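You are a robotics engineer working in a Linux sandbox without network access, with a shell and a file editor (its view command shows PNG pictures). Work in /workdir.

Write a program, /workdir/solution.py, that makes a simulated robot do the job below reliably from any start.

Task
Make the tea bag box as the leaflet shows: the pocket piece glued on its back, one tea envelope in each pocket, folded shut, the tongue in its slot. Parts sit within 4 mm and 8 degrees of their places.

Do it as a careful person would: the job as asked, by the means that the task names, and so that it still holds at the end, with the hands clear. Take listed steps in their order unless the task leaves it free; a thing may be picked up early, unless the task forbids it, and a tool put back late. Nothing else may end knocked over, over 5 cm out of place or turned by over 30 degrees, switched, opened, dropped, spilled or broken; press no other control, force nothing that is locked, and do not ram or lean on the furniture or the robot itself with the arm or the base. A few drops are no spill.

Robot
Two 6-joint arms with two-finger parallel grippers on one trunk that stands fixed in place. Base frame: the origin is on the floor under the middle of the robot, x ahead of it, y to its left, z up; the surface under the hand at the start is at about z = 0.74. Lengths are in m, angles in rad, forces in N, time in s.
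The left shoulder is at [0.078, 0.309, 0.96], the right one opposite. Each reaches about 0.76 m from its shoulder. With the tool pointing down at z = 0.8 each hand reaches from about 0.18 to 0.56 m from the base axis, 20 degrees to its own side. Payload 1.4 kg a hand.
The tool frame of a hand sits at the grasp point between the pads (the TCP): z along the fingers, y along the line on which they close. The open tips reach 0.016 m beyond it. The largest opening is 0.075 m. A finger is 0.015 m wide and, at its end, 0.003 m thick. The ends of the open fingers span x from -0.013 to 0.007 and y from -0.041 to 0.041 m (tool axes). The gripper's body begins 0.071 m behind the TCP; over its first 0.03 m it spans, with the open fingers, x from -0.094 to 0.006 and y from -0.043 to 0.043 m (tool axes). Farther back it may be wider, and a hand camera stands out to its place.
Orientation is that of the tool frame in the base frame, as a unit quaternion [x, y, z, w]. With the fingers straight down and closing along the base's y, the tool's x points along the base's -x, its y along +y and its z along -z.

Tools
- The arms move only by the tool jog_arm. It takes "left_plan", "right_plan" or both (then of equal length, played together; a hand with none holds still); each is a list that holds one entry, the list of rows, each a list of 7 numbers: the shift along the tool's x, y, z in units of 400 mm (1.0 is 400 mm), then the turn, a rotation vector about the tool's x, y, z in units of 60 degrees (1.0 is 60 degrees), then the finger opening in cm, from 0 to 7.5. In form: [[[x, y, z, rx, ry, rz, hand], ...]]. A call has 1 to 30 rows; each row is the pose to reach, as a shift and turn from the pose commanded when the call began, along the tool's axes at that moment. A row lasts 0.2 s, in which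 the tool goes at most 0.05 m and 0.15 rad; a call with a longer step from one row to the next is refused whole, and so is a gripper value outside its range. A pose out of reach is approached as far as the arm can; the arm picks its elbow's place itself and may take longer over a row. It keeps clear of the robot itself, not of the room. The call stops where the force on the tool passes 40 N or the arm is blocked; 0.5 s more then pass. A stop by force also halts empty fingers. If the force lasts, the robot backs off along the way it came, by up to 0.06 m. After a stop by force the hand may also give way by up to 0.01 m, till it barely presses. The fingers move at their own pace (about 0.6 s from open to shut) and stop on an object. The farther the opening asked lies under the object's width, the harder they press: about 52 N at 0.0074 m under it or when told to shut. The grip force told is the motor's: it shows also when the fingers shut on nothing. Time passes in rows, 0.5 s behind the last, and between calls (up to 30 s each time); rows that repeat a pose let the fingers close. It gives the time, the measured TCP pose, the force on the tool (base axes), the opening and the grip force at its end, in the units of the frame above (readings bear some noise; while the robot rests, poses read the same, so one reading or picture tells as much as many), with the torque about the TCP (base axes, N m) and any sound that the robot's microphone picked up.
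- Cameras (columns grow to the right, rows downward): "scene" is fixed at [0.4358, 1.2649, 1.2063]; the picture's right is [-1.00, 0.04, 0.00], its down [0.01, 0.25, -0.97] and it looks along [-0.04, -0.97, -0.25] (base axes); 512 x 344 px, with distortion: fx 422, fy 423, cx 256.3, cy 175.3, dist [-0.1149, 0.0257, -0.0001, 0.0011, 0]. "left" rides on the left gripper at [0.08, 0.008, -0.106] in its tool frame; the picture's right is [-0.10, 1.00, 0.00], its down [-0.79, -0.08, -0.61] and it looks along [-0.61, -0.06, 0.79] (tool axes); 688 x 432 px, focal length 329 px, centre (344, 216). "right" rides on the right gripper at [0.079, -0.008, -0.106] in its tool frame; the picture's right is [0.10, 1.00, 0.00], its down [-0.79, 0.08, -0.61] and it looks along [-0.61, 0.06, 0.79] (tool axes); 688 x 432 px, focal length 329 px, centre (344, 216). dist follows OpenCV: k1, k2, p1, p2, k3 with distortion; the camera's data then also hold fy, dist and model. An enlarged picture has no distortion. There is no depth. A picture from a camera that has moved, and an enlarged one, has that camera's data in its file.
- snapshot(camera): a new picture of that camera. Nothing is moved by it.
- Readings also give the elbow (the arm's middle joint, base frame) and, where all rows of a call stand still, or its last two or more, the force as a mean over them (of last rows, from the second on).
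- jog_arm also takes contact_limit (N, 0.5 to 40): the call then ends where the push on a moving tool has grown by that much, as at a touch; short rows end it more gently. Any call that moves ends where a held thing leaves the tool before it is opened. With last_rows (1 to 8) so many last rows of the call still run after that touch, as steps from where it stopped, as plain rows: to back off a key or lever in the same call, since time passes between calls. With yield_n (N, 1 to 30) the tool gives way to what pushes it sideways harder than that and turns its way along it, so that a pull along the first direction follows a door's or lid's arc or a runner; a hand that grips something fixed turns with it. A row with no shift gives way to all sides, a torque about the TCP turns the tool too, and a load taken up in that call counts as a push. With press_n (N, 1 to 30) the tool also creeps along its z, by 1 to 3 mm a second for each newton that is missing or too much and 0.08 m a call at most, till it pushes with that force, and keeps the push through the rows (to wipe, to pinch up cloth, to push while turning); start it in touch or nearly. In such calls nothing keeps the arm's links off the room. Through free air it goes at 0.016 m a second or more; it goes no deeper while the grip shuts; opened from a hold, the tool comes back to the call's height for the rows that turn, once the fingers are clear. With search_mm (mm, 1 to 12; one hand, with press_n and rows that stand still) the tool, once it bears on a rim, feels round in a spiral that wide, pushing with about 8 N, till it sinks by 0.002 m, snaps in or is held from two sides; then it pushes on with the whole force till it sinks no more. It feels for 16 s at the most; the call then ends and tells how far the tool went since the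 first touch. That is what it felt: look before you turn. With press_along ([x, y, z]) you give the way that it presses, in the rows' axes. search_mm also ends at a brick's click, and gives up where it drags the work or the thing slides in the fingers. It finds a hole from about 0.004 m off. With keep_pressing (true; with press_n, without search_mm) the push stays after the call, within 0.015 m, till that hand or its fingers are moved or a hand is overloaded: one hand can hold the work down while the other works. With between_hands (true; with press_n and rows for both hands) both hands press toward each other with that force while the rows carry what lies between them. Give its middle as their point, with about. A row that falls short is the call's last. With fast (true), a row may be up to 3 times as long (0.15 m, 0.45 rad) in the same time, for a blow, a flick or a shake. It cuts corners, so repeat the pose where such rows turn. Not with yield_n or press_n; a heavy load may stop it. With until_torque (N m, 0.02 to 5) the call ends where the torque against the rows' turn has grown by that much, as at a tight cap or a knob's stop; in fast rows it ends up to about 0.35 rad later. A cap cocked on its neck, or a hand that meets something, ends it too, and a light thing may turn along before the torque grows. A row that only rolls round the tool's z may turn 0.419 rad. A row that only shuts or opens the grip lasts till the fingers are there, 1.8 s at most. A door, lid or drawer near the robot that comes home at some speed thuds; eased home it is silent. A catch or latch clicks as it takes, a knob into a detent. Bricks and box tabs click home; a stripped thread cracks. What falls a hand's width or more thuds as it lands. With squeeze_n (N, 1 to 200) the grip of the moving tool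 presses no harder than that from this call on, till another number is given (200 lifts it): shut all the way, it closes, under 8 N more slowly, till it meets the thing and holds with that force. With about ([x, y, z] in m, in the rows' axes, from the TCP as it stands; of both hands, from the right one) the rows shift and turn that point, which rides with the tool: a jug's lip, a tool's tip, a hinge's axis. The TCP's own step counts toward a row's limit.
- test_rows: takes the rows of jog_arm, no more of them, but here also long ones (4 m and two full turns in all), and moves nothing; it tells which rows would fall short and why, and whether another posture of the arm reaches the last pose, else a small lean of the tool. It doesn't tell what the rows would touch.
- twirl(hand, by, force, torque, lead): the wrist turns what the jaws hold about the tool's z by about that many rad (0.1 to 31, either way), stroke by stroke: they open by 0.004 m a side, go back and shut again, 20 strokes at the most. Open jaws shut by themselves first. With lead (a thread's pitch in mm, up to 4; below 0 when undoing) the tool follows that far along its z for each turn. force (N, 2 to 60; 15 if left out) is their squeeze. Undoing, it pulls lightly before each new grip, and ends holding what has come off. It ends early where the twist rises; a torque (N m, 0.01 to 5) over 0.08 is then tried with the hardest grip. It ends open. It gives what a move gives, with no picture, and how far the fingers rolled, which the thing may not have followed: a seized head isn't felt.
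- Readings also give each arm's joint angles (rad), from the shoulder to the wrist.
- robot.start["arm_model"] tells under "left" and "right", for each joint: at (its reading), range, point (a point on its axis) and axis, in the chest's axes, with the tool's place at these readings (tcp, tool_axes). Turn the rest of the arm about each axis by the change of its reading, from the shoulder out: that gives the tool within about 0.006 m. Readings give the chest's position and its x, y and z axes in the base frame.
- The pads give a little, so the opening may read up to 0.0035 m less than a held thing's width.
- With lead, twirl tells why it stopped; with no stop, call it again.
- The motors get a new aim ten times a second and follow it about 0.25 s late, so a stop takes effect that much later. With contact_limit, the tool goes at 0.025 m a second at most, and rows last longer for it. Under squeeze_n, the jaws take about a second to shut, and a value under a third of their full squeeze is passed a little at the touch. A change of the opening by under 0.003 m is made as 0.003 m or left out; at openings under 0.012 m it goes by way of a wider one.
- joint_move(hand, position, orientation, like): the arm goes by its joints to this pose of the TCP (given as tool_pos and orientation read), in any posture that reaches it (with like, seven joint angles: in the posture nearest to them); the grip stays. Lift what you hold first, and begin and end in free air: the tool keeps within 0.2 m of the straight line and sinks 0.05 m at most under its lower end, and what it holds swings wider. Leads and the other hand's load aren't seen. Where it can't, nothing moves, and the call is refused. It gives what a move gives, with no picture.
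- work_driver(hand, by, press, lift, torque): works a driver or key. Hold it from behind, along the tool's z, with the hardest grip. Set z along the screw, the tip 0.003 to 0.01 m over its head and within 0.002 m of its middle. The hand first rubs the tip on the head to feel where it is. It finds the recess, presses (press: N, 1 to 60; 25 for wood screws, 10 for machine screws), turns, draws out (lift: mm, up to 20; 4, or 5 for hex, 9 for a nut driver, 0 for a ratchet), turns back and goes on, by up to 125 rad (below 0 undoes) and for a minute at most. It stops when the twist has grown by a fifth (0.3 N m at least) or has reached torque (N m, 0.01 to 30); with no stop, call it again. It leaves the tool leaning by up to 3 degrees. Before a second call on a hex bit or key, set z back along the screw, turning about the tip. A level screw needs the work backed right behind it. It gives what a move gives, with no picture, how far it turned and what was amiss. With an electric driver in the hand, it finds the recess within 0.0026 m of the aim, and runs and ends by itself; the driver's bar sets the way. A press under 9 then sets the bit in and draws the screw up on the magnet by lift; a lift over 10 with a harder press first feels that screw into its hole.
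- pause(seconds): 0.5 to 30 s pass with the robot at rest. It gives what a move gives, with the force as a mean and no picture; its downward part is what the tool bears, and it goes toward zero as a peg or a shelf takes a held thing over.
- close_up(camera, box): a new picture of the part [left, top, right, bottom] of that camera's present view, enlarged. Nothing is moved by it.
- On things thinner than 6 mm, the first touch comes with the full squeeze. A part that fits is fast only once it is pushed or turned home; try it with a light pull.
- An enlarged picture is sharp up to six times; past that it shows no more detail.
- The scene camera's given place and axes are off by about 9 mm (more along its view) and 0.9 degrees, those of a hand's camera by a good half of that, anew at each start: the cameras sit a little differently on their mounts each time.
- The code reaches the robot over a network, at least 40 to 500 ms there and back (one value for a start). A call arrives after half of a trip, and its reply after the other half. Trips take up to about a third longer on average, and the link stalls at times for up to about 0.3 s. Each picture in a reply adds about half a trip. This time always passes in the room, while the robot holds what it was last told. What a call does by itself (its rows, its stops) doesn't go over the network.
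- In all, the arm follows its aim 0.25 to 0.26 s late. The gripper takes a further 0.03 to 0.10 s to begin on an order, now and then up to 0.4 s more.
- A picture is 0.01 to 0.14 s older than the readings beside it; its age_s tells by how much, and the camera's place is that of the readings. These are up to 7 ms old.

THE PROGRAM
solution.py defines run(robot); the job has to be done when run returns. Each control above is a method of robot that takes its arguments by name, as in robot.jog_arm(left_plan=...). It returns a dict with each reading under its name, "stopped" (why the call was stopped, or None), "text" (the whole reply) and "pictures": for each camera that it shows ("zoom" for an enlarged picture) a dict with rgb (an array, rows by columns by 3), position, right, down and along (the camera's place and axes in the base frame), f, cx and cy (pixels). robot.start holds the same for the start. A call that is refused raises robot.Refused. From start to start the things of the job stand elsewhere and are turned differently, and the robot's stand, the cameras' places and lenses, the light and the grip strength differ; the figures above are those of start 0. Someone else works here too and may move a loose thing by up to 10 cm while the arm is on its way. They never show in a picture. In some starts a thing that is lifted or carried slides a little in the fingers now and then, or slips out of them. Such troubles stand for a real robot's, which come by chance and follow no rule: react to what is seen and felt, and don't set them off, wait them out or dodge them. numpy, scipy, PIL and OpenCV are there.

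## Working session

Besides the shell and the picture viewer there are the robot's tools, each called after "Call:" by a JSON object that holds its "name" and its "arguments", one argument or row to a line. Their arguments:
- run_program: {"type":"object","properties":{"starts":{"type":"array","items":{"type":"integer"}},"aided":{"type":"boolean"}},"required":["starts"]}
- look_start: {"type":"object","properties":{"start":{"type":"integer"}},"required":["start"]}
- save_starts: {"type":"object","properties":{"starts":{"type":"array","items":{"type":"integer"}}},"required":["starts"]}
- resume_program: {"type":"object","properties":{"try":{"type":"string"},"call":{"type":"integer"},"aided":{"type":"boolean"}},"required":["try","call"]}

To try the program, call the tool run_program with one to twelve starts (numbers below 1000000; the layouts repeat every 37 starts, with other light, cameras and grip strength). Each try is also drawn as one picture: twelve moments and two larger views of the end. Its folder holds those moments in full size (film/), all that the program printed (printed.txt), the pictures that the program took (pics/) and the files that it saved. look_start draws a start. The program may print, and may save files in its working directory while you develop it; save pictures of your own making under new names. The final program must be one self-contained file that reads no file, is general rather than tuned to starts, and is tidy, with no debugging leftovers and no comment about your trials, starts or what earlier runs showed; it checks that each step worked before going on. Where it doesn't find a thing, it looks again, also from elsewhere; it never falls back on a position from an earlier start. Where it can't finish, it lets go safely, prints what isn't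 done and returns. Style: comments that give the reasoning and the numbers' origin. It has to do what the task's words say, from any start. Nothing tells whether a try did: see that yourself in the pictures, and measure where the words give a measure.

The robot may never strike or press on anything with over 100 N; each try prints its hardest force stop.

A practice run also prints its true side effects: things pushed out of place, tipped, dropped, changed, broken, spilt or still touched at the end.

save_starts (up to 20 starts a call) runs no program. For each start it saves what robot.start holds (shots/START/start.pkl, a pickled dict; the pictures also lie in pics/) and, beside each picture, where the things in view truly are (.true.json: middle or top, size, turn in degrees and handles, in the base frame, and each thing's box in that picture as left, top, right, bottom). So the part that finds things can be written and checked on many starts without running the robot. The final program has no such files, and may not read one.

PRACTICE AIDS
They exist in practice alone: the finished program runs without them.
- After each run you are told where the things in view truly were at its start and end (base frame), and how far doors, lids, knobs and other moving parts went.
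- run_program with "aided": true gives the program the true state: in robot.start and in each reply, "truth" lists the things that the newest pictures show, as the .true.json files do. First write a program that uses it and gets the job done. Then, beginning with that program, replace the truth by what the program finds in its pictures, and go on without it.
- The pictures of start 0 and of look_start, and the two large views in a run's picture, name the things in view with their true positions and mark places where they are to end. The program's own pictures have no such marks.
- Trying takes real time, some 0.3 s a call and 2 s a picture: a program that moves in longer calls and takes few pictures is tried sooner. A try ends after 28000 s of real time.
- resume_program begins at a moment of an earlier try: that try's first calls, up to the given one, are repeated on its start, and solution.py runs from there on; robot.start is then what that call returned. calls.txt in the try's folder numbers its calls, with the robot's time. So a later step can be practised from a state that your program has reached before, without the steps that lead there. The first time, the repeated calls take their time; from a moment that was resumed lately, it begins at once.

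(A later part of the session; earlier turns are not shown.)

```bash
cd /workdir && cat src/h_glue.py
```

```text
# ------------------------------------------------------------------------------------------------
# Steps 1 and 2 of the leaflet: the pocket piece is glued on the back panel.
# ------------------------------------------------------------------------------------------------
# Across the pleats from above, with the camera at either end.
TOP_GRIPS = [Pose(vec(12, 0, 22), pointing(yaw, pitch)) for pitch in (0, 15, -15, 28) for yaw in (0, 180)]
# The same for placing the piece: leaning so, the camera sees the blank's far end between the fingers.
PLACING_GRIPS = [Pose(vec(11, 0, 23), pointing(yaw, pitch)) for pitch in (12, 19) for yaw in (0, 180)]
# Glue goes on in rows of dots (9 mm wide), well inside the piece's plate: v of two rows and of spare ones, and u of the dots.
ROWS, DOTS = (-18, 18, 0, -28, 28, -9, 9), range(-25, 26, 10)
OPEN_TIME = 280     # s; the glue dries in about 300 (measured), without changing its look


def upright_grip(pitch):
    """Across the standing piece's pleats. Its plate is wider than the open hand, so the fingers'
    slanting edge (47 degrees off their line) has to pass it, by 6 mm."""
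    u = max(0.7 * pitch - 29.5, -19.5)
    return grip_at(HEEL, vec(u, 0, max(11, 6 + (u + 44.5) * np.tan(np.radians(47 - pitch)))), 180, pitch - 90)


class Gluer(Hands):
    def __init__(self, robot):
        super().__init__(robot)
        self.rows = list(ROWS)      # those that are still bare
        self.dabbed = {}            # the others, with the time at which each was made

    def placing_grips(self, blank, least=0.1):
        """The grips with which the left hand can set the piece on the blank, if that has this pose, and still can
        if the piece turns by 7 degrees between the pads."""
        eases = [(self.room.ease(self.left, [(blank @ g @ hinged(TIP, a)).shifted(Z * h) for a in (-7, 7) for h in (0.005, 0.03)]
                                 + [blank @ g @ back(0.04)], ("box", "table"), 0.075), g) for g in PLACING_GRIPS]
        return [g for ease, g in eases if ease > 0.3] or [g for ease, g in eases if ease > least]

    def fetch_blank(self):
        """If the blank is out of the left hand's easy reach or may be under the leaflet's foot, the shut fingertips drag it
        nearer. They press on its middle (u = 25) unless there is glue, and go 12 mm farther, since the arm gives by that much."""
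        footprint = dotted(BLANK.points)

        def tips(pose, u, arm):
            point = pose @ vec(u, 0, 0)
            return grip_at(HEEL, point, heading(point - arm.chain.base), 20)

        for attempt in range(5):
            blank, bare = self.where["box"], len(self.rows) == len(ROWS)
            clear = attempt > 1 or not bare or self.clear_of(blank @ footprint, ("box",)) > -0.008
            if clear and self.placing_grips(blank, 0.3 if bare and attempt < 4 else 0.1):
                return
            shifts = sorted((vec(x, y, 0) for x in range(-160, 161, 20) for y in range(-160, 161, 20) if x or y), key=np.linalg.norm)
            options = [(d + 0.012 * unit(d), u, arm) for d in shifts
                       if self.clear_of(blank.shifted(d) @ footprint, ("box",)) > 0.005 and self.placing_grips(blank.shifted(d - 0.01 * unit(d)), 0.3)
                       for u in (25, 65, -66, 115)[not bare:] for arm in self.arms.values()]
            shift, u, arm = first_good(options, lambda o: self.room.ease(o[2], [
                tips(blank.shifted(d), *o[1:]).shifted(Z * h) for d in (0, o[0]) for h in (0, 0.05)], ("box", "table"), 0.0), "fetch the blank")
            self.park(self.room.other(arm))
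            arm.opening = 0
            self.room.travel(arm, tips(blank, u, arm).shifted(Z * 0.05))
            if self.sight(self.look(arm), "box") < 0.01:
                arm.creep(tips(blank, u, arm).shifted(Z * 0.004), step=0.015)
                arm.press(5, 0.012)
                for share in np.linspace(0, 1, int(np.linalg.norm(shift) / 0.01) + 2)[1:]:
                    arm.go(tips(blank.shifted(shift * share), u, arm).shifted(Z * (arm.goal @ HEEL - blank.p)[2]))
                    arm.press(5, 0.004)
                self.put("box", blank.shifted((arm.pose @ HEEL - blank @ vec(u, 0, 0)) * (1, 1, 0)))
                arm.go(arm.goal.shifted(Z * 0.05))
                self.sight(self.close_look(arm, "box"), "box")
            self.park(arm)
        raise Trouble("the blank cannot be brought within reach")

    def lay_piece(self):
        """The piece stands on its end: it is laid on its back, so that it can be taken from above."""
        self.fetch_blank()
        self.lay_ready("piece", (0.32, 0.2), self.left, self.placing_grips(self.where["box"]),
                       [upright_grip(pitch) for pitch in (45, 40, 35, 30, 25, 20, 16, 12, 8, 4, 0, -4)], TOP_GRIPS)

    def take_bottle(self):
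        self.find_bottle()
        arm, bottle = self.left, self.where["bottle"]
        ahead = heading(bottle.p - arm.chain.base) - bottle.yaw
        grip = self.approach(arm, "bottle", [Pose(vec(0, 0, 82), pointing(ahead + yaw, pitch))
                                             for yaw in (0, -20, 20, -40) for pitch in (30, 38, 22, 45)], 0.04)
        arm.creep(self.where["bottle"] @ grip, step=0.015)
        arm.settle(0.001)
        # The bottle is round: its frame is turned so that -x faces the camera.
        self.where["bottle"] = Pose(self.where["bottle"].p, about(Z, heading(arm.pose.R[:, 1]) - 90))
        self.put("hole", self.where["bottle"])
        self.close_on(arm, "bottle")
        taken = arm.pose
        arm.creep(arm.goal.shifted(Z * 0.05), step=0.012)
        self.look_past("bottle", "hole")
        # The way back is the way out, so that the errors of the arm and of the camera cancel.
        self.bottle_home, self.hole_seen = taken @ self.held["bottle"][1], self.where["hole"].p

    def white(self, view, points):
        """The share of these points of the blank at which glue shows."""
        return sample(cv2.dilate(view.mask("white"), np.ones((3, 3), np.uint8)), view.pixels(self.where["box"] @ np.array(points)), 0).mean()

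    def wet_rows(self, ahead=90):
        """The rows that will still be wet so many seconds from now; placing the piece takes about 90."""
        return [v for v, time in self.dabbed.items() if self.left.time + ahead - time < OPEN_TIME]

    def check_rows(self):
        """Strike out the rows in which less than 4 dots show."""
        view = self.close_look(self.left, "box")
        self.sight(view, "box")
        for v in self.wet_rows():
            dots = np.array([self.white(view, [vec(u + a, v + b, 1) for a in (-2, 0, 2) for b in (-2, 0, 2)]) for u in DOTS])
            note("  dots", v, dots)  # DEV
            if np.sum(dots > 0.4) < 4:
                del self.dabbed[v]

    def glue(self):
        """See to it that there are two wet rows, as long as there is room for more, and that the bottle is back."""
        def wanted():
            return len(self.wet_rows()) < 2 and self.rows

        while wanted() or "bottle" in self.held:
            if "bottle" not in self.held:
                self.take_bottle()
            while wanted():
                self.dab_row()
            self.return_bottle()
            self.check_rows()
        if not self.wet_rows():
            raise Trouble("there is no wet glue on the blank")

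    def dab_row(self):
        """The glue flows where the nozzle is within 4 mm of the card. A nozzle that slides on the card may stick the
        blank to the table, so each dot is dabbed on from above. For the first one the nozzle comes down by
        steps until a drop shows, and for the others it goes just below that height."""
        arm, v = self.left, self.rows[0]

        def tip():
            return self.where["box"].inv() @ (arm.pose @ self.held["bottle"][1]).p

        def nozzle(u, w):
            return self.tool_for("bottle", Pose(self.where["box"] @ vec(u, v, w), about(Z, ahead)))

        ahead = heading(self.where["box"].p - arm.chain.base)
        for _ in range(4):
            self.room.travel(arm, nozzle(DOTS[0], 40))
            if self.look_past("bottle", "box") < 0.01:
                break
        arm.creep(nozzle(DOTS[0], 10), step=0.015)
        arm.settle(0.001)
        del self.rows[0]
        heights = [10]
        for w in np.arange(7.5, -5, -1.2):
            arm.creep(nozzle(DOTS[0], w))
            view = self.look(arm)
            heights.append(tip()[2] / MM)
            drop = self.white(view, [tip() * (1, 1, 0) + vec(a, b, 0) for a in range(-5, 6) for b in range(-5, 6)])
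            note("  drop", w, heights[-1], drop, arm.force)  # DEV
            if drop > 0.3:
                break
        else:
            raise Trouble("no glue flows")
        w = min(heights[-1] - 0.5, np.mean(heights[-2:]) - 1.4)
        for last, u in zip(DOTS, DOTS[1:]):
            arm.go(nozzle(last, w + 10), nozzle(u, w + 10), nozzle(u, w), step=0.006)
            for _ in range(4):
                if tip()[2] / MM < w + 0.3:
                    break
                arm.go(arm.goal.shifted(Z * -0.001))
            note("  dab", w, tip() / MM, arm.force)  # DEV
        arm.go(nozzle(DOTS[-1], 20))
        self.dabbed[v] = arm.time

    def return_bottle(self):
        """The cap has 1.3 mm of play in the hole. Where it bears on the rim, 10 mm higher than at home,
        places round about are tried."""
        arm = self.left

        def home():
            moved = (self.where["hole"].p - self.hole_seen) * (1, 1, 0)
            raised = max(0, self.hole_seen[2] - self.bottle_home.p[2])      # it may have slid as it was lifted
            return self.bottle_home.shifted(moved * (np.linalg.norm(moved) > 0.004) + Z * raised)

        for _ in range(5):
            self.room.travel(arm, self.tool_for("bottle", home().shifted(Z * 0.045)))
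            arm.settle()
            if self.look_past("bottle", "hole") < 0.003:
                break
        for offset in [np.zeros(3)] + [about(Z, a) @ vec(r, 0, 0) for r in (2, 4) for a in (0, 180, 90, 270, 45, 225, 135, 315)]:
            arm.creep(self.tool_for("bottle", home().shifted(offset + Z * 0.013)), step=0.008)
            arm.settle()
            arm.press(2, 0.02)
            short = (arm.pose @ self.held["bottle"][1]).p - home().p
            note("  home", offset / MM, short / MM, arm.force)  # DEV
            if short[2] < 0.0045:
                break
            arm.go(arm.goal.shifted(Z * 0.008), step=0.008)
            self.check_held("bottle")
        else:
            raise Trouble("the bottle does not go into its holder")
        self.put("hole", None)
        self.let_go("bottle", self.stance("bottle", arm.pose @ self.held["bottle"][1])[1])
        self.sight(self.look(arm), "bottle")

    def hover(self, name, other, place, stages):
        """Bring a held thing down over its place, place(), by stages (height, tolerance). At each it is
        moved until a picture shows it that near."""
        arm, points = self.arms[self.held[name][0]], self.whole(name)
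        self.room.travel(arm, self.tool_for(name, place().shifted(Z * stages[0][0])))
        for height, within in stages:
            for k in range(6):
                arm.creep(self.tool_for(name, place().shifted(Z * height)), step=0.015)
                arm.settle(within / 3)
                self.look_past(name, other)
                miss = arm.pose @ self.held[name][1] @ points - place().shifted(Z * height) @ points
                note("  hover", height, np.linalg.norm(miss[:, :2], axis=1).mean() / MM, miss.mean(0) / MM)  # DEV
                if np.linalg.norm(miss[:, :2], axis=1).mean() < within * (1 + k / 4):
                    break
            else:
                raise Trouble(f"the {name} cannot be brought to its place")

    def gauge_piece(self):
        """Measure the held piece closely, by the end of its plate that shows against the bare table."""
        arm, view = self.left, self.look(self.left)
        self.check_held("piece", view)
        held, camera = self.held["piece"][1], arm.mount()
        end = 44.5 * np.sign((held.inv() @ camera.p)[0])
        zoom = self.enlarge(view, held @ np.array([vec(end, -39, 0), vec(end, 39, 0), vec(end / 3, 0, 0)]), camera)
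        x, shares = fit([(v, shape, "card", lambda x, shape=shape: (held.nudged(x) @ shape.points, camera))
                         for v, shape in ((view, PIECE), (zoom, PLATE))], [0.002] * 3 + [0.02] * 3, ROUGH[1:])
        note("  gauge", shares, x[:3] / MM, np.degrees(x[3:]))  # DEV
        if shares.min() < 0.3:
            raise Trouble("the piece is not to be made out in the hand")
        self.held["piece"] = (arm.hand, held.nudged(x))

    def gauge_blank(self, view):
        """The same for the blank under the piece. Its creases do not show, so its far end is measured."""
        box = self.where["box"]
        far = (TONGUE_END, -95) if (box.inv() @ view.camera.p)[0] > 0 else (140, FRONT_END)
        zoom = self.enlarge(view, box @ np.array([vec(u, v, 0) for u in far for v in (-40, 40)]))
        views = [self.past(v, "piece") for v in (view, zoom)]
        box = locate(views[:1], BLANK, "card", box, UNMOVED)[0]
        box, share = locate(views, BLANK, "card", box, [0.003] * 3 + [0.015] * 3, ROUGH[1:])
        note("  blank", share, box.minus(self.where["box"])[:3] @ box.R / MM)  # DEV
        if share < 0.6:
            raise Trouble("the blank is not to be made out")
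        self.put("box", box)

    def over_blank(self):
        """The tool's pose with the piece 25 mm above its place. If the camera is at the mouths' end, it is drawn
        back, since the pockets would hide the blank's far end."""
        behind = (self.held["piece"][1].inv() @ self.left.mount().p)[0] < 0
        return first_good([self.tool_for("piece", self.where["box"] @ Pose(vec(-u * behind, 0, 25))) for u in (24, 12, 0)],
                          lambda p: 3 * self.room.ease(self.left, [p], ("box", "table")), "hold the piece over the blank")

    def post_watch(self):
        """Set the right hand's camera to look across the blank, as nearly square to it as the arms allow."""
        arm, box = self.right, self.where["box"]
        beside = np.concatenate([self.left.bulk()] + [balls for h in (0, 0.04) for balls in self.left.balls(
            self.left.joints_for(self.tool_for("piece", box.shifted(Z * h))))]) + vec(0, 0, 0, 35)
        poses = [facing(box @ vec(15, 0, 15), pointing(box.yaw + side + skew, pitch, roll), distance)
                 for skew in (0, 12, -12, 24, -24, 36, -36, 48, -48, 60, -60) for side in (90, -90)
                 for pitch in (33, 24, 42) for distance in (0.3, 0.35, 0.4) for roll in (0, 25, -25)]
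        self.room.travel(arm, first_good(poses, lambda p: self.room.ease(arm, [p], beside=beside) / 1.5, "watch the piece"))

    def gauge_across(self, piece):
        """The piece's pose on the blank, put right by the right hand's camera, which has both in one picture. It
        shows the very ways in which the piece can slide between the pads: along the blank, up, and tilting."""
        def placed(u, w, tilt, roll=0.0):
            return piece.nudged(np.array((u, 0, w, roll, tilt, 0)))

        view, box = self.look(self.right), self.where["box"]
        box, camera = locate([view.without(PIECE, box @ piece @ PIECE.points)], FACE, "face", box, [0.005] * 3 + [0.02] * 3)[0], view.camera
        rough = fit([(view.without(BLANK, box @ BLANK.points), PIECE, "card", lambda x: (box @ placed(*x) @ PIECE.points, camera))],
                    (0.005, 0.005, 0.1), ROUGH)[0]
        piece = placed(*rough)
        ends = [self.enlarge(view, box @ FACE.points[part]) for part in (FACE.points[:, 0] < -0.1, FACE.points[:, 0] > 0.16)]
        close = self.enlarge(view, box @ piece @ PIECE.points)
        box, flat = locate([v.without(PIECE, box @ piece @ PIECE.points) for v in (view, close, *ends)],
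                           FACE, "face", box, [0.003] * 3 + [0.02] * 3, ROUGH[2:])
        # The piece hangs 0.35 mm farther from this camera than the other one has it (measured).
        farther = box @ Pose(vec(0, -0.35 * np.sign((box.inv() @ camera.p)[1]), 0))
        x, sharpness = match_piece(close, close.without(BLANK, box @ BLANK.points), lambda x: farther @ placed(*x) @ PIECE.points,
                                   np.array((0.004, 0.004, 0.07, 0.025)))
        note("  across", flat, sharpness, piece.p / MM, rough[:2] / MM, np.degrees(rough[2]), x[:2] / MM, np.degrees(x[2:]), "cam", box.inv() @ view.camera.p / MM)  # DEV
        if flat < 0.6 or sharpness < 0.28:
            raise Trouble("the piece is not to be made out from the side")
        return placed(*x[:3])

    def gauge_both(self):
        """The left hand's camera tells how the blank lies crosswise, and the right one's all the rest."""
        arm = self.left
        if not arm.gripping:
            raise Trouble("the piece has slipped out")
        self.gauge_blank(self.look(arm))
        tool = self.where["box"].inv() @ arm.pose
        self.held["piece"] = (arm.hand, tool.inv() @ self.gauge_across(tool @ self.held["piece"][1]))

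    def line_up(self):
        """The plate is only 3 mm shorter than the back panel, and if it lies 1 mm off along the blank, its edge
        keeps a wing from folding. The arm cannot be set that closely, so it comes down again and again
        until it happens to stop right."""
        arm, corners = self.left, PLATE.points[:4]

        def miss():
            return (self.where["box"].inv() @ arm.pose @ self.held["piece"][1] @ corners - corners) / MM

        for k in range(30):
            if np.linalg.norm(miss().mean(0)[:2]) > 8:
                arm.creep(self.tool_for("piece", self.where["box"].shifted(Z * 0.017)), step=0.015)
            arm.alight(self.tool_for("piece", self.where["box"].shifted(Z * 0.007)))
            within = 0.25 + 0.015 * k
            if k % 5 == 4 or np.abs(miss()[:, 0]).max() < within + 0.2:
                self.gauge_both()
                note("  line up", k, miss()[:, 0], miss().mean(0), miss()[:, 2])  # DEV
                if np.all(np.abs(miss() - (0, 0, 6.5)) < (within, 1.5, 2.5)):
                    return
        raise Trouble("the piece cannot be brought to its place")

    def place_piece(self):
        arm = self.left
        if "bottle" in self.held:
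            self.glue()
        self.lay_piece()
        self.glue()
        self.take(arm, "piece", self.placing_grips(self.where["box"]))
        aside = first_good([arm.goal.shifted(Z * h) for h in (0.06, 0.04, 0.02)],       # above its own shadow
                           lambda p: self.room.ease(arm, [p]), "raise the piece")
        arm.go(aside, step=0.01)
        self.gauge_piece()
        for _ in range(4):
            self.room.travel(arm, self.over_blank())
            if self.sight(self.past(self.look(arm), "piece"), "box") < 0.01:
                break
        self.post_watch()
        self.gauge_both()
        self.line_up()
        if not self.wet_rows(30):
            raise Trouble("the glue has dried")
        # The glue takes hold within seconds of the first touch, however the piece stands then: so the
        # piece is not pushed into it but let go from these few mm, and falls flat.
        aimed = self.where["box"].inv() @ arm.pose @ self.held["piece"][1]; side = (self.held["piece"][1].inv() @ arm.mount().p)[0]  # DEV
        self.let_go("piece", None, 0.04)
        self.glued = True
        self.put("box", self.stance("box", self.where["box"])[1])
        with contextlib.suppress(Trouble): note("PIECE OFFSET aimed", aimed.p / MM, "camera end", side, "dropped", self.gauge_across(Pose(aimed.p * Y, about(Z, aimed.yaw))))  # DEV
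```

```bash
cd /workdir && cat src/e_room.py src/l_job.py
```

```text
# ------------------------------------------------------------------------------------------------
# The room. The robot does not keep clear of it by itself, so each thing is kept as a block.
# ------------------------------------------------------------------------------------------------
def block(pose, points):
    """The block round some points of a frame: (pose of its middle, half sizes)."""
    low, high = np.min(points, 0), np.max(points, 0)
    return pose @ Pose((low + high) / 2), (high - low) / 2


def first_good(options, ease, what):
    """The first option with an ease of 1, or else the best."""
    best = (0.15, None)
    for option in options:
        best = max(best, (ease(option), option), key=lambda entry: entry[0])
        if best[0] >= 1:
            break
    note("  ease", what, best[0])  # DEV
    if best[1] is None:
        raise Trouble(f"no room to {what}")
    return best[1]


def apart(balls, others):
    """The distances between two sets of balls (x, y, z, radius)."""
    return np.linalg.norm(balls[:, None, :3] - others[:, :3], axis=2) - others[:, 3] - balls[:, 3:]


class Room:
    def __init__(self, arms):
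        self.arms = arms
        # The plate that the arms stand on, as the cameras show it.
        self.blocks = {"plate": block(Pose(), [(-0.3, -0.45, 0.7), (0.16, 0.45, 0.87)])}

    def gap(self, balls, without=(), beside=None):
        """The least distance from these balls to the table, the blocks and another set of balls."""
        gaps = [] if "table" in without else [balls[:, 2] - TABLE - balls[:, 3]]
        for name, (pose, half) in self.blocks.items():
            if name not in without:
                out = np.abs(pose.inv() @ balls[:, :3]) - half
                gaps.append(np.linalg.norm(np.maximum(out, 0), axis=1) + np.minimum(out.max(1), 0) - balls[:, 3])
        return min(np.min(gaps), np.inf if beside is None else apart(balls, beside).min())

    def other(self, arm):
        return self.arms["left" if arm.hand == "right" else "right"]

    def beside(self, arm):
        """The other arm with 35 mm added all round, for poses in which the hands need not be close."""
        return self.other(arm).bulk() + vec(0, 0, 0, 35)

    def ease(self, arm, poses, near=(), opening=None, beside=None):
        """How comfortably the arm takes all these poses: 1 stands for 0.1 rad left in every joint
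        and 15 mm round the hand, and below 0 a pose is out of reach or touches something. The
        fingers and their load may come close to the things named in near. If the box is among them, it is
        left out altogether, so that places to which it is yet to be taken can be rated."""
        least = np.inf
        for pose in poses:
            least = min(least, arm.room(pose) / 0.1)
            if least <= 0:
                return least
        for pose in poses:
            body, fingers = arm.balls(arm.joints_for(pose), opening)
            least = min(least, self.gap(body, {"box"} & set(near), beside) / 0.015, self.gap(fingers, near, beside) / 0.015)
            if least <= 0:
                break
        return least

    def way(self, arm, pose):
        """Joint readings by which the arm gets to a pose. At either end it rises as far as it must to keep clear of
        the room, and swings outward to keep clear of the other arm: the robot may refuse to bring them within 60 mm."""
        beside, ends = self.other(arm).bulk(), (arm.joints_for(arm.goal), arm.joints_for(pose))
        opening, outward = max(arm.width, arm.opening / 100), np.eye(6)[0] * np.sign(arm.chain.base[1]) * arm.chain.signs[0]

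        def gaps(q):
            """20 mm is ample for both."""
            balls = np.concatenate(arm.balls(q, opening))
            return np.array([self.gap(balls), 0.02 + (apart(balls, beside).min() - 0.07) / 2])

        def raised(q, height):
            """Straight up, and as far back toward the arm's base as its reach asks for."""
            at = arm.tool(q)
            for back in (0, 0.03, 0.06, 0.1, 0.15, 0.2):
                above = at.shifted(Z * height + unit((arm.chain.base - at.p) * (1, 1, 0)) * back)
                if arm.room(above) > 0.02:
                    return arm.joints_for(above)
            return np.clip(q - np.array([0, 3, 0, 0, 0, 0]) * height, *arm.chain.limits.T)

        def exits(q):
            """(cost, stations) for the ways of leaving an end."""
            for height in (0, 0.03, 0.07, 0.12, 0.18):
                stations = [q, raised(q, height)] if height else [q]
                yield height, stations
                yield height + 0.1, stations + [stations[-1] + 0.35 * outward]

        if gaps(ends[1])[1] < min(0.008, gaps(ends[0])[1]):
            raise Trouble(f"the other arm is in the {arm.hand} hand's way")
        wanted, best = np.minimum(0.02, np.minimum(*map(gaps, ends)) - (0.002, 0.001)), (-np.inf, None)
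        for _, way in sorted(((a + b, out + home[::-1]) for a, out in exits(ends[0]) for b, home in exits(ends[1])), key=lambda entry: entry[0]):
            spare = np.inf
            for q in (a + (b - a) * s for a, b in zip(way, way[1:]) for s in np.linspace(0, 1, int(np.abs(b - a).max() / 0.06) + 3)):
                # Away from the ends a full 20 mm is asked for, since things may not be quite where they seem.
                away = min(np.linalg.norm(arm.chain.forward(q).p - arm.chain.forward(end).p) for end in ends)
                spare = min(spare, *(gaps(q) - np.minimum(0.02, wanted + (max(0, away - 0.02) / 4, 0))))
                if spare < best[0] + 0.001:
                    break
            else:
                best = (spare, way)
            if best[0] >= 0:
                break
        if best[0] < -0.012:
            raise Trouble(f"no clear way for the {arm.hand} hand")
        return best[1][1:]

    def give_way(self, arm):
        """Move 30 mm straight away from the other arm, but not downward."""
        own, other = arm.bulk(), self.other(arm).bulk()
        i, j = np.unravel_index(apart(own, other).argmin(), (len(own), len(other)))
        away = arm.goal.shifted(0.03 * unit(np.maximum((own[i] - other[j])[:3], (-1, -1, 0))))
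        return self.ease(arm, [away]) > 0 and arm.go(away)

    def travel(self, arm, pose, step=0.035):
        """Take the arm by its joints to a pose."""
        for _ in range(4):
            way, arm.trim = self.way(arm, pose), np.zeros(6)
            if arm.through(way, step):
                arm.goal = pose
                return
            if not (arm.refused and self.give_way(arm)):
                break
        raise Trouble(f"the {arm.hand} hand was stopped on its way")


# ------------------------------------------------------------------------------------------------
# The job. Each step starts from what is known of the things, so after some trouble the hands back off,
# the things are looked for anew, and the step is simply taken again.
# ------------------------------------------------------------------------------------------------
class Job(Folder):
    def steps(self):
        """What each step does, the things that it needs, and the step."""
        return [("find the things", [], self.survey),
                ("lay the pocket piece ready", ["box", "piece"], self.lay_piece),
                ("spread the glue", ["box"], self.glue),
                ("set the pocket piece on the back", ["box", "piece"], self.join),
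                *((f"put the {name} envelope in", ["box", name], lambda name=name: self.fill(name)) for name in ORDER),
                ("slide the envelopes home", ["box"], self.seat_envelopes),
                ("fold the box shut", ["box"], self.shut)]

    def join(self):
        """The bond is tried by the first lift of the box, so that belongs to this step."""
        if not self.glued:
            self.place_piece()
        self.present_box()

    def back_off(self):
        """Forget what has slipped out, and take both hands up and away from what they were at."""
        for arm in self.arms.values():
            arm.rest()
            for name in [name for name, (hand, _) in self.held.items() if hand == arm.hand]:
                if not arm.gripping:
                    fallen, arm.load = arm.pose @ self.held.pop(name)[1], np.zeros((0, 3))
                    if name == "box":       # it is never carried high, so it lies about where it was held
                        self.put(name, self.stance(name, fallen)[1])
            if not len(arm.load) and arm.opening > 0:
                arm.fingers(7.5)
            arm.goal, arm.trim = arm.pose, np.zeros(6)
            ways = [arm.goal.shifted(Z * 0.04), arm.goal @ back(0.04)]
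            for away in ways if len(arm.load) else ways[::-1]:
                if arm.goal.p[2] < 0.9 and arm.room(away) > 0:
                    arm.go(away, step=0.008)
                    break

    def recover(self, names):
        self.back_off()
        self.angles[:TONGUE] = np.minimum(self.angles[:TONGUE], SPRUNG)
        if self.where.get("box"):
            self.put("box", self.where["box"])
        if "box" in self.held:
            arm, pose = self.arms[self.held["box"][0]], self.arms[self.held["box"][0]].pose @ self.held["box"][1]
            places = sorted(self.places(), key=lambda p: np.linalg.norm(p.minus(pose) * (1, 1, 1, 0, 0, 0.1)))
            pose = first_good(places, lambda p: self.room.ease(arm, [self.tool_for("box", p)], ("table",)), "set the box down")
            self.carry_box(pose)
            self.set_down(pose)
        for arm in (self.left, self.right, self.left):      # either may be in the other's way
            with contextlib.suppress(Trouble):
                self.park(arm)
        free = [arm for arm in self.arms.values() if not len(arm.load)]
        lost = [name for name in names if name not in self.held and not (name == "piece" and self.glued)]
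        if self.angles[BOTTOM] < 15:
            self.find(lost, free)
        elif not self.find_folded(self.folding_hands(self.where["box"])[1]):
            self.find(lost, free)
            self.find_folded(self.folding_hands(self.where["box"])[1])
        for arm in free:
            self.park(arm)

    def finish(self):
        """Whatever is still held is lowered until it rests and let go, and both hands are taken clear."""
        def release(name):
            arm = self.arms[self.held[name][0]]
            height = (arm.pose @ arm.load)[:, 2].min() - TABLE
            arm.go(arm.goal.shifted(Z * -height), step=0.005, contact_limit=6)
            self.let_go(name, None)

        for action, *arguments in [(self.back_off,), *((release, name) for name in self.held), (self.park, self.left), (self.park, self.right)]:
                action(*arguments)

    def attempt(self, what, needs, step):
        """Whether a step has worked within five attempts. Besides the troubles that are looked out for, a call
        may be refused or a fit may fail on an odd picture: the answer is the same for all."""
        for again in range(5):
            try:
                if again:
                    self.recover(needs)
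                step()
                return True
            except Exception as trouble:
                note("TROUBLE" if isinstance(trouble, Trouble) else "CRASH", what, trouble, tr(*HING, "piece", "envelope", "glue"), traceback.format_exc().split("\n")[-6:-2])  # DEV
                print(f"Trying to {what}: {trouble}.")
        return False

    def work(self):
        steps = self.steps()
        del steps[:getattr(self, "first", 0)]  # DEV
        while steps and self.attempt(*steps[0]):
            note("DONE", steps[0][0], tr("box", "piece", "envelope", "glue")); ck(self, f"s{10 - len(steps)}")  # DEV
            del steps[0]
        self.finish()
        print("Not done: " + "; ".join(what for what, _, _ in steps) + "." if steps else "The box is made.")
```

```bash
cd /workdir && cat src/j_fill.py && ./o 132_start116 200 | sed -n '/#69[0-9] /,/#900 /p' | head -90
```

```text
# ------------------------------------------------------------------------------------------------
# Steps 3 to 5: an envelope goes into each pocket.
# ------------------------------------------------------------------------------------------------
# In the rack an envelope is taken by its side edges from the label's side. Held so, the fingers would
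# reach under it, so it is laid down and taken again at its tail, by the fingers' lowest corner.
RACK_GRIPS = [grip_at(vec(-3, 0, 9), vec(-22, 0, 0), 180, pitch - 90) for pitch in (40, 35, 30, 25, 18, 10, 0, -8)]
TAIL_GRIP = grip_at(TOE, vec(-30, 0, -2.2), 0, 36)
FLAT_GRIPS = [grip_at(TOE, vec(-8 if yaw == 0 else 8, 0, -2.2), yaw, pitch) for pitch in (10, 25, 0) for yaw in (0, 180)]


def entering(pocket, u, lift, dip):
    """An envelope's pose in the box's frame: the lower edge of its nose at u, lift (mm) over the
    pocket's floor, and its nose down by dip degrees."""
    R = about(Y, dip)
    return Pose(vec(u, 0, LEDGES[pocket][1] + lift) - R @ vec(34, 0, -2.5), R)


def way_in(pocket):
    """Aslant onto the ledge before the pocket's mouth, which forgives 3 mm along the way, and along the
    floor, until the fingers are 2 mm from the side walls."""
    mouth = MOUTHS[pocket]
    return [entering(pocket, mouth - 12, 6.8, 9), entering(pocket, mouth + 2, -0.5, 9),
            entering(pocket, mouth + 6, 0, 7), entering(pocket, (9, 10.5, 13)[pocket], 0.4, 5)]


class Filler(Carrier):
    def filling_ease(self, box):
        return self.room.ease(self.right, [box @ way_in(k)[i] @ TAIL_GRIP for k in (0, 2) for i in (0, -1)], ("box", "table"), 0.075)

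    def present_box(self):
        """Leave the box with its mouths toward the right hand and its top wing raised by about 12 degrees. Springy card
        is tipped a second time and farther, but not once it holds an envelope, which would slide out."""
        tilt = 32 + max(0, self.angles[TOP]) if self.angles[TOP] < 8.5 and all(self.where[name] for name in ORDER) else 0
        if not tilt and self.filling_ease(self.where["box"]) > 0.4:
            return
        places = sorted(self.places(self.filling_ease, [(0, 110)]),
                        key=lambda p: np.linalg.norm(p.p[:2] - (0.34, self.middle)) + abs(p.yaw - 70) / 600)
        pose = self.take_box_to([[p, tipped(p, TOP, tilt)] for p in places])[0]
        arm = self.arms[self.held["box"][0]]
        if tilt:
            self.tip_box(pose, TOP, tilt)
        self.set_down(pose)
        self.measure_creases(self.close_look(arm, "box"))
        self.park(self.left)

    def fill(self, name):
        if name not in self.held:
            self.present_box()
        self.lay_ready(name, (self.where["box"] @ vec(-60, -110, 0))[:2], self.right, [TAIL_GRIP], RACK_GRIPS, FLAT_GRIPS)
        self.present_box()
        self.take(self.right, name, [TAIL_GRIP])
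        self.check_held(name)
        self.insert(name)

    def over_roof(self, view, name):
        """Whether an envelope's colour shows on its pocket's roof, beside the notch."""
        pocket = ORDER.index(name)
        roof = np.array([vec(MOUTHS[pocket] + 3.5, side * v, ROOFS[pocket]) for v in range(20, 25) for side in (-1, 1)])
        share = sample(view.mask(name), view.pixels(self.where["box"] @ roof), 0).mean()
        note("  roof", name, share)  # DEV
        return share > 0.5

    def push_in(self, name, way):
        """The box is light and is pushed along by up to 10 mm, so a picture has to show the envelope's nose under the
        roof. How far does not matter, since it is slid home later, and more pushing would only wedge it."""
        arm = self.right
        arm.creep(*(self.tool_for(name, self.where["box"] @ pose) for pose in way), step=0.003)
        for _ in range(3):
            view = self.look(arm)
            past = self.past(view, name)
            self.put("box", max((locate([past], BOX, "card", self.where["box"] @ Pose(vec(u, 0, 0)), UNMOVED, points=self.whole("box"))
                                 for u in (0, 5, 10)), key=lambda entry: entry[1])[0])
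            self.sight(past, "box")
            depth = (self.where["box"].inv() @ arm.pose @ self.held[name][1] @ vec(34, 0, 0))[0] / MM - MOUTHS[ORDER.index(name)]
            note("  depth", depth, tr("envelope", "box"))  # DEV
            if self.over_roof(view, name):
                break
            if depth > 2.5:
                return
            arm.creep(arm.goal.shifted(self.where["box"].R @ vec(5, 0, -0.5)), step=0.003)
        raise Trouble(f"the {name} envelope has not gone into its pocket")

    def insert(self, name):
        """The side walls leave the envelope 3 mm on either side, so it is lined up while it is over them."""
        arm, pocket = self.right, ORDER.index(name)
        way, held = way_in(pocket), self.held[name][1]
        self.hover(name, "box", lambda: self.where["box"] @ way[0], (((37 - LEDGES[pocket][1]) * MM, 0.0013), (0.0, 0.002)))
        note(tr("envelope", "box"))  # DEV
        if np.linalg.norm(self.held[name][1].minus(held)[3:]) > 0.2:
            raise Trouble(f"the {name} envelope has turned in the fingers")
        try:
            self.push_in(name, way)
        except Trouble:
            arm.creep(*(self.tool_for(name, self.where["box"] @ pose) for pose in way[-2::-1]), step=0.008)
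            raise
        self.let_go(name, None)
        note(tr("envelope", "box"))  # DEV
#695 t921   depth 6.7928 box=[322.  34. 741.]/162.0/0 envelope=[314.   8. 746.]/162.0/2 envelope=[312.   6. 764.]/162.0/9 envelope=[ 426. -220.  782.]/-80.0/90
#695 t921   roof yellow 0.0
#697 t924 box=[322.  34. 741.]/162.0/0 envelope=[314.   8. 746.]/162.0/2 envelope=[312.   6. 758.]/162.0/10 envelope=[ 426. -220.  782.]/-80.0/90
#697 t924 DONE put the yellow envelope in box=[322.  34. 741.]/162.0/0 piece=[321.  35. 759.]/162.0/0 envelope=[314.   8. 746.]/162.0/2 envelope=[312.   6. 758.]/162.0/10 envelope=[ 426. -220.  782.]/
#697 t924 == checkpoint s6
#721 t953   shut on purple 54.2 0.0556 8.6 [-1.2 -0.1 0.4]
#722 t954   lay ([413.8 -24.6 742.5] mm, [  0.    0.  108.1] deg) 25
#726 t964   held purple 0.993 ([13.7  0.3 24.8] mm, [163.3  -0.3  75.5] deg) [ 0.42 0.25 -0.45] [-0.21 0.08 -0.05]
#756 t1002   table at 738.9197 [-0.1 -0.9 4.8]
#759 t1006   shut on purple 54.2 0.0554 9.7 [-0.4 -0.2 0.2]
#762 t1009   held purple 0.8851 ([-16.7  -0.3  28.8] mm, [   0.3 -144.2    0.6] deg) [ 0.73 -0.26 -3.18] [-0.07 -0.2 0.31]
#771 t1019   hover 0.018 3.3542 [-0.69 -3.28 -0.25]
#780 t1028   hover 0.018 1.6775 [1.64 0.33 0.24]
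#788 t1035   hover 0.018 1.6181 [-0.02 1.62 -0.46]
#794 t1042   hover 0.0 0.8589 [-0.81 0.27 0.11]
#794 t1042 box=[322.  34. 741.]/162.0/0 envelope=[314.   8. 746.]/162.0/2 envelope=[312.   6. 758.]/162.0/10 envelope=[308.  -4. 774.]/161.0/9
#807 t1055   depth -0.5659 box=[325.  42. 741.]/161.0/0 envelope=[317.  16. 746.]/161.0/2 envelope=[316.  17. 759.]/161.0/10 envelope=[315.  14. 767.]/161.0/3
#807 t1055   roof purple 1.0
#811 t1060 TROUBLE put the purple envelope in the purple envelope has not gone into its pocket box=[328.  46. 741.]/161.0/0 piece=[327.  46. 759.]/162.0/0 envelope=[320.  20. 746.]/161.0/2 envelope=[3
#824 t1081   lay ([419.8 -39.4 742.5] mm, [  0.    0.  104.7] deg) 5
#827 t1088   held purple 0.9432 ([-18.4   0.   27.2] mm, [   0.1 -149.7    0.5] deg) [-1.68 0.3 -1.6 ] [ 0.02 -5.5 -0.18]
#858 t1122   table at 738.5814 [-1.1 -1.7 5.1]
#861 t1126   shut on purple 54.2 0.0556 4.4 [-1.6 -1.5 4.8]
#864 t1129   held purple 0.8851 ([-17.    0.   29.3] mm, [   0.1 -144.4    0.4] deg) [ 2.32 0.05 -2.33] [-0.1 -0.27 0.19]
#870 t1136   hover 0.018 0.4648 [-0.07 0.45 0.97]
#875 t1141   hover 0.0 1.2797 [-1.19 0.47 0.3 ]
#875 t1141 box=[328.  46. 741.]/161.0/0 envelope=[320.  20. 746.]/161.0/2 envelope=[318.  21. 759.]/161.0/10 envelope=[313.   8. 774.]/161.0/9
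#888 t1155   depth -9.2256 box=[328.  51. 744.]/162.0/5 envelope=[321.  26. 752.]/162.0/7 envelope=[320.  32. 765.]/158.0/5 envelope=[320.  25. 769.]/162.0/5
#888 t1155   roof purple 1.0
#894 t1162 TROUBLE put the purple envelope in the purple envelope has not gone into its pocket box=[334.  64. 741.]/163.0/0 piece=[334.  65. 759.]/164.0/0 envelope=[328.  40. 746.]/163.0/1 envelope=[3
#906 t1182   lay ([419.8 -16.8 742.5] mm, [  0.    0.  104.7] deg) 5
#909 t1188   held purple 0.8913 ([-19.7   0.3  25.5] mm, [  -0.2 -155.     0.4] deg) [-2.73 0.23 -3.85] [ -0.06 -10.6 -0.2 ]
#943 t1224   table at 738.1488 [-2.7 -1.7 7.7]
#946 t1229   shut on purple 54.2 0.0554 9.7 [1.6 0.9 1.8]
#949 t1232   held purple 0.9043 ([-16.    0.4  29.2] mm, [  -0.2 -144.5    0.1] deg) [ 2.28 0.36 -2.43] [ 0.04 -0.51 -0.19]
#954 t1237   hover 0.018 2.0484 [1.35 1.53 0.75]
#960 t1243   hover 0.018 1.7063 [-1.31 1.09 -0.17]
#968 t1250   hover 0.018 1.7583 [ 0.72 -1.6 -0.87]
#977 t1259   hover 0.0 1.1497 [0.11 1.14 0.29]
#977 t1259 box=[334.  64. 741.]/163.0/0 envelope=[328.  40. 746.]/163.0/1 envelope=[326.  44. 759.]/161.0/11 envelope=[322.  25. 774.]/164.0/8
#990 t1273   depth 0.8718 box=[334.  69. 743.]/163.0/3 envelope=[328.  45. 749.]/163.0/4 envelope=[328.  57. 764.]/162.0/5 envelope=[325.  42. 768.]/164.0/5
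#990 t1273   roof purple 1.0
#995 t1280 TROUBLE put the purple envelope in the purple envelope has not gone into its pocket box=[338.  73. 741.]/164.0/0 piece=[337.  73. 759.]/164.0/0 envelope=[331.  50. 746.]/164.0/1 envelope=[3
#1009 t1302   lay ([419.8  -7.1 742.5] mm, [  0.    0.  104.7] deg) 5
#1038 t1337   table at 739.1606 [ 1.2 -1.2 5.5]
#1041 t1341   shut on purple 54.2 0.0556 7.3 [1.7 0.4 2.9]
#1045 t1345   held purple 0.8681 ([-16.    0.2  28.7] mm, [   0.  -144.4    0.3] deg) [ 2.49 0.17 -3.13] [-0.04 -0.57 -0.03]
#1054 t1355   hover 0.018 2.8884 [0.79 2.77 0.79]
#1060 t1360   hover 0.018 1.8615 [-1.56 0.98 0. ]
#1068 t1368   hover 0.018 1.1858 [ 0.21 -1.17 -0.43]
#1072 t1372   hover 0.0 0.5298 [ 0.52 -0.03 0.26]
#1072 t1372 box=[338.  73. 741.]/164.0/0 envelope=[331.  50. 746.]/164.0/1 envelope=[332.  61. 762.]/163.0/7 envelope=[326.  32. 774.]/164.0/8
#1086 t1387   depth 1.3956 box=[338.  77. 742.]/164.0/2 envelope=[331.  55. 748.]/164.0/3 envelope=[334.  71. 764.]/161.0/4 envelope=[330.  50. 768.]/164.0/6
#1086 t1387   roof purple 1.0
#1090 t1392 TROUBLE put the purple envelope in the purple envelope has not gone into its pocket box=[340.  81. 741.]/165.0/0 piece=[339.  81. 759.]/165.0/0 envelope=[334.  60. 745.]/165.0/1 envelope=[
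#1104 t1414   lay ([419.8   2.2 742.5] mm, [  0.    0.  104.7] deg) 5
#1138 t1455   table at 739.1725 [-1. -2. 5.6]
#1141 t1459   shut on purple 54.2 0.0554 8.2 [-0.2 -0.5 2.2]
#1145 t1463   held purple 0.8851 ([-16.9   0.2  29.4] mm, [   0.2 -144.4    0.3] deg) [ 1.19 0.22 -1.35] [-0.08 -0.43 -0.03]
#1154 t1473   hover 0.018 2.7965 [0.54 2.73 0.08]
#1161 t1479   hover 0.018 0.4825 [-0.47 0.05 0.25]
#1166 t1484   hover 0.0 0.7116 [-0.14 0.7 0.74]
#1166 t1484 box=[340.  81. 741.]/165.0/0 envelope=[334.  60. 745.]/165.0/1 envelope=[337.  75. 763.]/163.0/6 envelope=[328.  40. 774.]/165.0/8
#1179 t1498   depth 1.5636 box=[340.  85. 742.]/165.0/1 envelope=[334.  65. 747.]/165.0/2 envelope=[340.  87. 764.]/163.0/4 envelope=[333.  57. 767.]/165.0/5
#1179 t1498   roof purple 1.0
#1183 t1503 TROUBLE put the purple envelope in the purple envelope has not gone into its pocket box=[341.  88. 741.]/165.0/0 piece=[340.  88. 759.]/165.0/0 envelope=[335.  68. 745.]/165.0/1 envelope=[
#1193 t1523 end cpu 79.4358
```

```bash
cd /workdir && cat src/b_shapes.py; ./o 132_start116 260 | grep -E "depth|roof|hover 0.0 |box=" | sed -n '1,22p' | cut -c1-250
```

```text
# ------------------------------------------------------------------------------------------------
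# The things of the job. All sizes are in mm, measured on the parts with the hand cameras.
#
# The box's frame lies on the inside of the back panel, in its middle: u (x) runs along the blank
# toward the front panel, v (y) across it, w (z) up. The pocket piece has the same frame when it is
# in its place. An envelope's frame is in its middle, with x toward the edge that goes in first.
# ------------------------------------------------------------------------------------------------
TABLE = 0.74
CARD = 1.5
LEDGES = ((-7.5, 0.8), (-7.5, 10.1), (-1.5, 19.0))    # u where each pocket's floor begins, w of it
MOUTHS = (-7.5, -1.5, 4.7)                            # u where each pocket's roof begins
ROOFS = (9.7, 18.6, 27.4)                             # and its w
ORDER = ("green", "yellow", "purple")                 # the leaflet's steps 3 to 5, lowest pocket first


class Shape:
    """A thing as a set of flat faces; points are in metres."""

    def __init__(self, faces):
        self.points = np.concatenate(faces) * MM
        self.faces = np.split(np.arange(len(self.points)), np.cumsum([len(f) for f in faces])[:-1])
        self.edges = np.concatenate([np.c_[f, np.roll(f, -1)] for f in self.faces])


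def prism(outline, low, high):
    """The faces of a plane outline drawn up from one height to another."""
    a, b = (np.c_[outline, np.full(len(outline), h)] for h in (low, high))
    return [a, b] + [np.array([a[i - 1], a[i], b[i], b[i - 1]]) for i in range(len(a))]


def oblong(u0, u1, v):
    return np.array([(u0, -v), (u1, -v), (u1, v), (u0, v)], float)


def piece_faces():
    """A plate, two pleated side walls, the end wall and three dividers with stepped mouths."""
    faces = prism(oblong(-44.5, 44.5, 39), 0, 1.2)
    for ridge, groove in ((34.7, 31.6), (34.25, 30.85)):        # the walls' outside and inside
        pleats = [(ridge if i % 2 else groove, 1 + 4.35 * i) for i in range(9)]
        for side in (1, -1):
            for (v0, w0), (v1, w1) in zip(pleats, pleats[1:]):
                faces.append([(-29.9, side * v0, w0), (44.25, side * v0, w0), (44.25, side * v1, w1), (-29.9, side * v1, w1)])
    faces.append([(44.3, -32.8, 1), (44.3, 32.8, 1), (44.3, 32.8, 35.8), (44.3, -32.8, 35.8)])
    return faces + [np.c_[oblong(u, 44, 32), np.full(4, w)] for u, w in zip(MOUTHS, ROOFS)]


def round_faces(profile, sides=20):
    """A turned body from its (radius, height) profile."""
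    ring = np.array([(np.cos(a), np.sin(a)) for a in np.arange(sides) * 2 * np.pi / sides])
    rings = [np.c_[ring * r, np.full(sides, h)] for r, h in profile]
    return [rings[0], rings[-1]] + [np.array([a[i - 1], a[i], b[i], b[i - 1]])
                                    for a, b in zip(rings, rings[1:]) for i in range(sides)]


# The blank's creases: u of each and the way (+u or -u) in which its wing runs on.
BOTTOM, FRONT, TOP, FLAP, TONGUE = range(5)
CREASES = ((46, 1), (84, 1), (-46, -1), (-86, -1), (-116, -1))
FRONT_END, TONGUE_END = 173.5, -125
FLAT, SHUT = np.zeros(5), np.full(5, 90.0)
PANELS = (oblong(-46, 46, 40), oblong(46, 84, 40), oblong(84, FRONT_END, 40), oblong(-86, -46, 40),
          np.array([(-86, -40), (-86, 40), (-109, 40), (-116, 33), (-116, -33), (-109, -40)], float),
          np.array([(-116, -13.4), (-116, 13.4), (-121, 13.4), (-125, 9.2), (-125, -9.2), (-121, -13.4)]))


def panel_frames(angles):
    """For the back and the panel behind each crease: where a point of the flat blank goes to."""
    frames = [Pose()]
    for k, ((u, way), angle) in enumerate(zip(CREASES, angles)):
        axis, R = vec(u, 0, -CARD / 2), about(Y, -way * angle)
        frames.append(frames[0 if k in (BOTTOM, TOP) else -1] @ Pose(axis - R @ axis, R))
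    return frames


class Box(Shape):
    """The blank, with or without the pocket piece; folded() gives its points at some angles."""

    def __init__(self, with_piece):
        parts = [prism(panel, -CARD, 0) for panel in PANELS] + [piece_faces() if with_piece else []]
        super().__init__(sum(parts, []))
        self.panel = np.concatenate([np.full(sum(map(len, part)), k % len(PANELS)) for k, part in enumerate(parts)])

    def folded(self, angles):
        points = self.points.copy()
        for k, frame in enumerate(panel_frames(angles)):
            points[self.panel == k] = frame @ self.points[self.panel == k]
        return points


BLANK, BOX = Box(False), Box(True)
FACE = Shape([np.c_[panel, np.zeros(len(panel))] for panel in PANELS])     # the flat blank without its cut edges
PIECE, PLATE = Shape(piece_faces()), Shape(piece_faces()[:6])
# An envelope is 68 x 56 x 5 with rounded edges: two slabs stand for the rounding.
ENVELOPE = Shape(prism(oblong(-34, 34, 28), -1, 1) + prism(oblong(-33, 33, 27), -2.5, 2.5))
RACKED = Shape(prism(oblong(-34, 16, 28), -1, 1) + prism(oblong(-33, 16, 27), -2.5, 2.5))   # above the rack's bars
# The shut front's marks, from the slot's middle: the slot and the white oval that is printed beyond it.
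SLIT = Shape([np.c_[oblong(-2, 2, 15.5), np.zeros(4)]])
OVAL = Shape([[(36.6 + 21.2 * np.cos(a), 24.2 * np.sin(a), 0) for a in np.radians(range(0, 360, 10))]])
# The flap's white print, from the middle of the tongue's crease.
PRINT = Shape([[(-27, -37, 0), (-7, -37, 0), (-3, -33, 0), (-3, 33, 0), (-7, 37, 0), (-27, 37, 0)]])
BOARD = Shape(prism(oblong(-150, 150, 60), 0, 8))
# The bottle's frame is at its nozzle; the holder hides all under 30 mm.
HOLSTERED = Shape(round_faces([(15, 32), (15, 102), (13, 106), (9, 108)]))
BOTTLE = Shape(round_faces([(13, 30.5), (14.9, 32.5), (14.9, 102), (13, 106), (9, 108)]))
NOZZLE = Shape(round_faces([(0.8, 0), (3, 21.8), (8, 21.9), (8, 25)]))
BAND = Shape(round_faces([(14.9, 83.1), (14.9, 94)])[9:17])         # the green band's side toward -x
HOLE = Shape(round_faces([(9.3, 29.9), (9.3, 30)]))                 # the holder's, in the same frame


def finger_points(side, opening):
    """Corners of a finger in the tool's frame: a plate that thickens and widens away from its tip."""
    return np.array([(x, side * (opening / MM / 2 + y), z) for x, z, thick in
                     ((7, 16, 3), (-13, 16, 3), (7, -24, 13), (7, -56, 24), (-94, -56, 24))
                     for y in (0, thick)]) * MM


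HAND_BODY = np.array([(x, y, z) for x in (-94, 7) for y in (-50, 50) for z in (-63, -101)]) * MM
TIP = vec(-3, 0, 16)            # the middle of the fingers' ends,
TOE, HEEL = vec(7, 0, 16), vec(-13, 0, 16)      # their corner on the camera's side, and the other
# The corner of each fingertip that the hand's camera sees topmost, from the finger's inner face.
APEX = vec(5.0, 1.7, 16.0)
#130 t218 DONE find the things box=[425.  23. 741.]/-64.0/0 piece=[398. 274. 792.]/-96.0/90 envelope=[ 514. -204.  782.]/-80.0/90 envelope=[ 337. -236.  782.]/-80.0/90 envelope=[ 426. -220.  782.]/-80.0/90 glue=[540. 259. 814.]/-96.0/0
#156 t258 DONE lay the pocket piece ready box=[425.  23. 741.]/-64.0/0 piece=[305. 161. 758.]/161.0/0 envelope=[ 514. -204.  782.]/-80.0/90 envelope=[ 337. -236.  782.]/-80.0/90 envelope=[ 426. -220.  782.]/-80.0/90 glue=[540. 259. 814.]/-96.0/0
#278 t401 DONE spread the glue box=[425.  23. 741.]/-64.0/0 piece=[305. 161. 758.]/161.0/0 envelope=[ 514. -204.  782.]/-80.0/90 envelope=[ 337. -236.  782.]/-80.0/90 envelope=[ 426. -220.  782.]/-80.0/90 glue=[540. 258. 814.]/-97.0/0
#326 t458 TROUBLE set the pocket piece on the back the box is not where it was box=[425.  23. 741.]/-64.0/0 piece=[316. -29. 784.]/-64.0/2 envelope=[ 514. -204.  782.]/-80.0/90 envelope=[ 337. -236.  782.]/-80.0/90 envelope=[ 426. -220.  782.]/-80.0/
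#493 t665   tipped box=[319.  18. 765.]/161.0/31 envelope=[ 514. -204.  782.]/-80.0/90 envelope=[ 337. -236.  782.]/-80.0/90 envelope=[ 426. -220.  782.]/-80.0/90 bottom=0.2 top=31.1 flap=0.5 front=-0.0 tongue=0.0 [-0.7 3.3 2.6]
#502 t679   creases 0.9751 ([318.9  30.2 740.5] mm, [-0.5  0.2 71.6] deg) [ 1.54 -0.76 13.65 2.05 -1.28] box=[319.  26. 741.]/161.0/0 bottom=0.5 front=0.1 top=13.7 flap=0.5 tongue=0.0
#503 t683 DONE set the pocket piece on the back box=[319.  26. 741.]/161.0/0 piece=[318.  27. 759.]/162.0/0 envelope=[ 514. -204.  782.]/-80.0/90 envelope=[ 337. -236.  782.]/-80.0/90 envelope=[ 426. -220.  782.]/-80.0/90 glue=[540. 258. 814.]/-97.0/
#587 t788   hover 0.0 1.3785 [ 1.34 -0.17 1.03]
#587 t788 box=[319.  26. 741.]/161.0/0 envelope=[303. -24. 758.]/162.0/9 envelope=[ 337. -236.  782.]/-80.0/90 envelope=[ 426. -220.  782.]/-80.0/90
#602 t804   depth 14.9456 box=[319.  27. 741.]/162.0/0 envelope=[311.   1. 749.]/162.0/4 envelope=[ 337. -236.  782.]/-80.0/90 envelope=[ 426. -220.  782.]/-80.0/90
#602 t804   roof green 0.0
#604 t808 box=[319.  27. 741.]/162.0/0 envelope=[311.   1. 746.]/162.0/2 envelope=[ 337. -236.  782.]/-80.0/90 envelope=[ 426. -220.  782.]/-80.0/90
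#604 t808 DONE put the green envelope in box=[319.  27. 741.]/162.0/0 piece=[318.  28. 759.]/162.0/0 envelope=[311.   1. 746.]/162.0/2 envelope=[ 337. -236.  782.]/-80.0/90 envelope=[ 426. -220.  782.]/-80.0/90 glue=[540. 258. 814.]/-97.0/0
#678 t903   hover 0.0 2.0566 [-0.2 2.05 -0.36]
#682 t906   hover 0.0 1.0384 [-0.37 0.97 -0.66]
#682 t906 box=[319.  27. 741.]/162.0/0 envelope=[311.   1. 746.]/162.0/2 envelope=[304. -15. 772.]/162.0/5 envelope=[ 426. -220.  782.]/-80.0/90
#695 t921   depth 6.7928 box=[322.  34. 741.]/162.0/0 envelope=[314.   8. 746.]/162.0/2 envelope=[312.   6. 764.]/162.0/9 envelope=[ 426. -220.  782.]/-80.0/90
#695 t921   roof yellow 0.0
#697 t924 box=[322.  34. 741.]/162.0/0 envelope=[314.   8. 746.]/162.0/2 envelope=[312.   6. 758.]/162.0/10 envelope=[ 426. -220.  782.]/-80.0/90
#697 t924 DONE put the yellow envelope in box=[322.  34. 741.]/162.0/0 piece=[321.  35. 759.]/162.0/0 envelope=[314.   8. 746.]/162.0/2 envelope=[312.   6. 758.]/162.0/10 envelope=[ 426. -220.  782.]/-80.0/90 glue=[540. 258. 814.]/-97.0/0
#794 t1042   hover 0.0 0.8589 [-0.81 0.27 0.11]
#794 t1042 box=[322.  34. 741.]/162.0/0 envelope=[314.   8. 746.]/162.0/2 envelope=[312.   6. 758.]/162.0/10 envelope=[308.  -4. 774.]/161.0/9
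```

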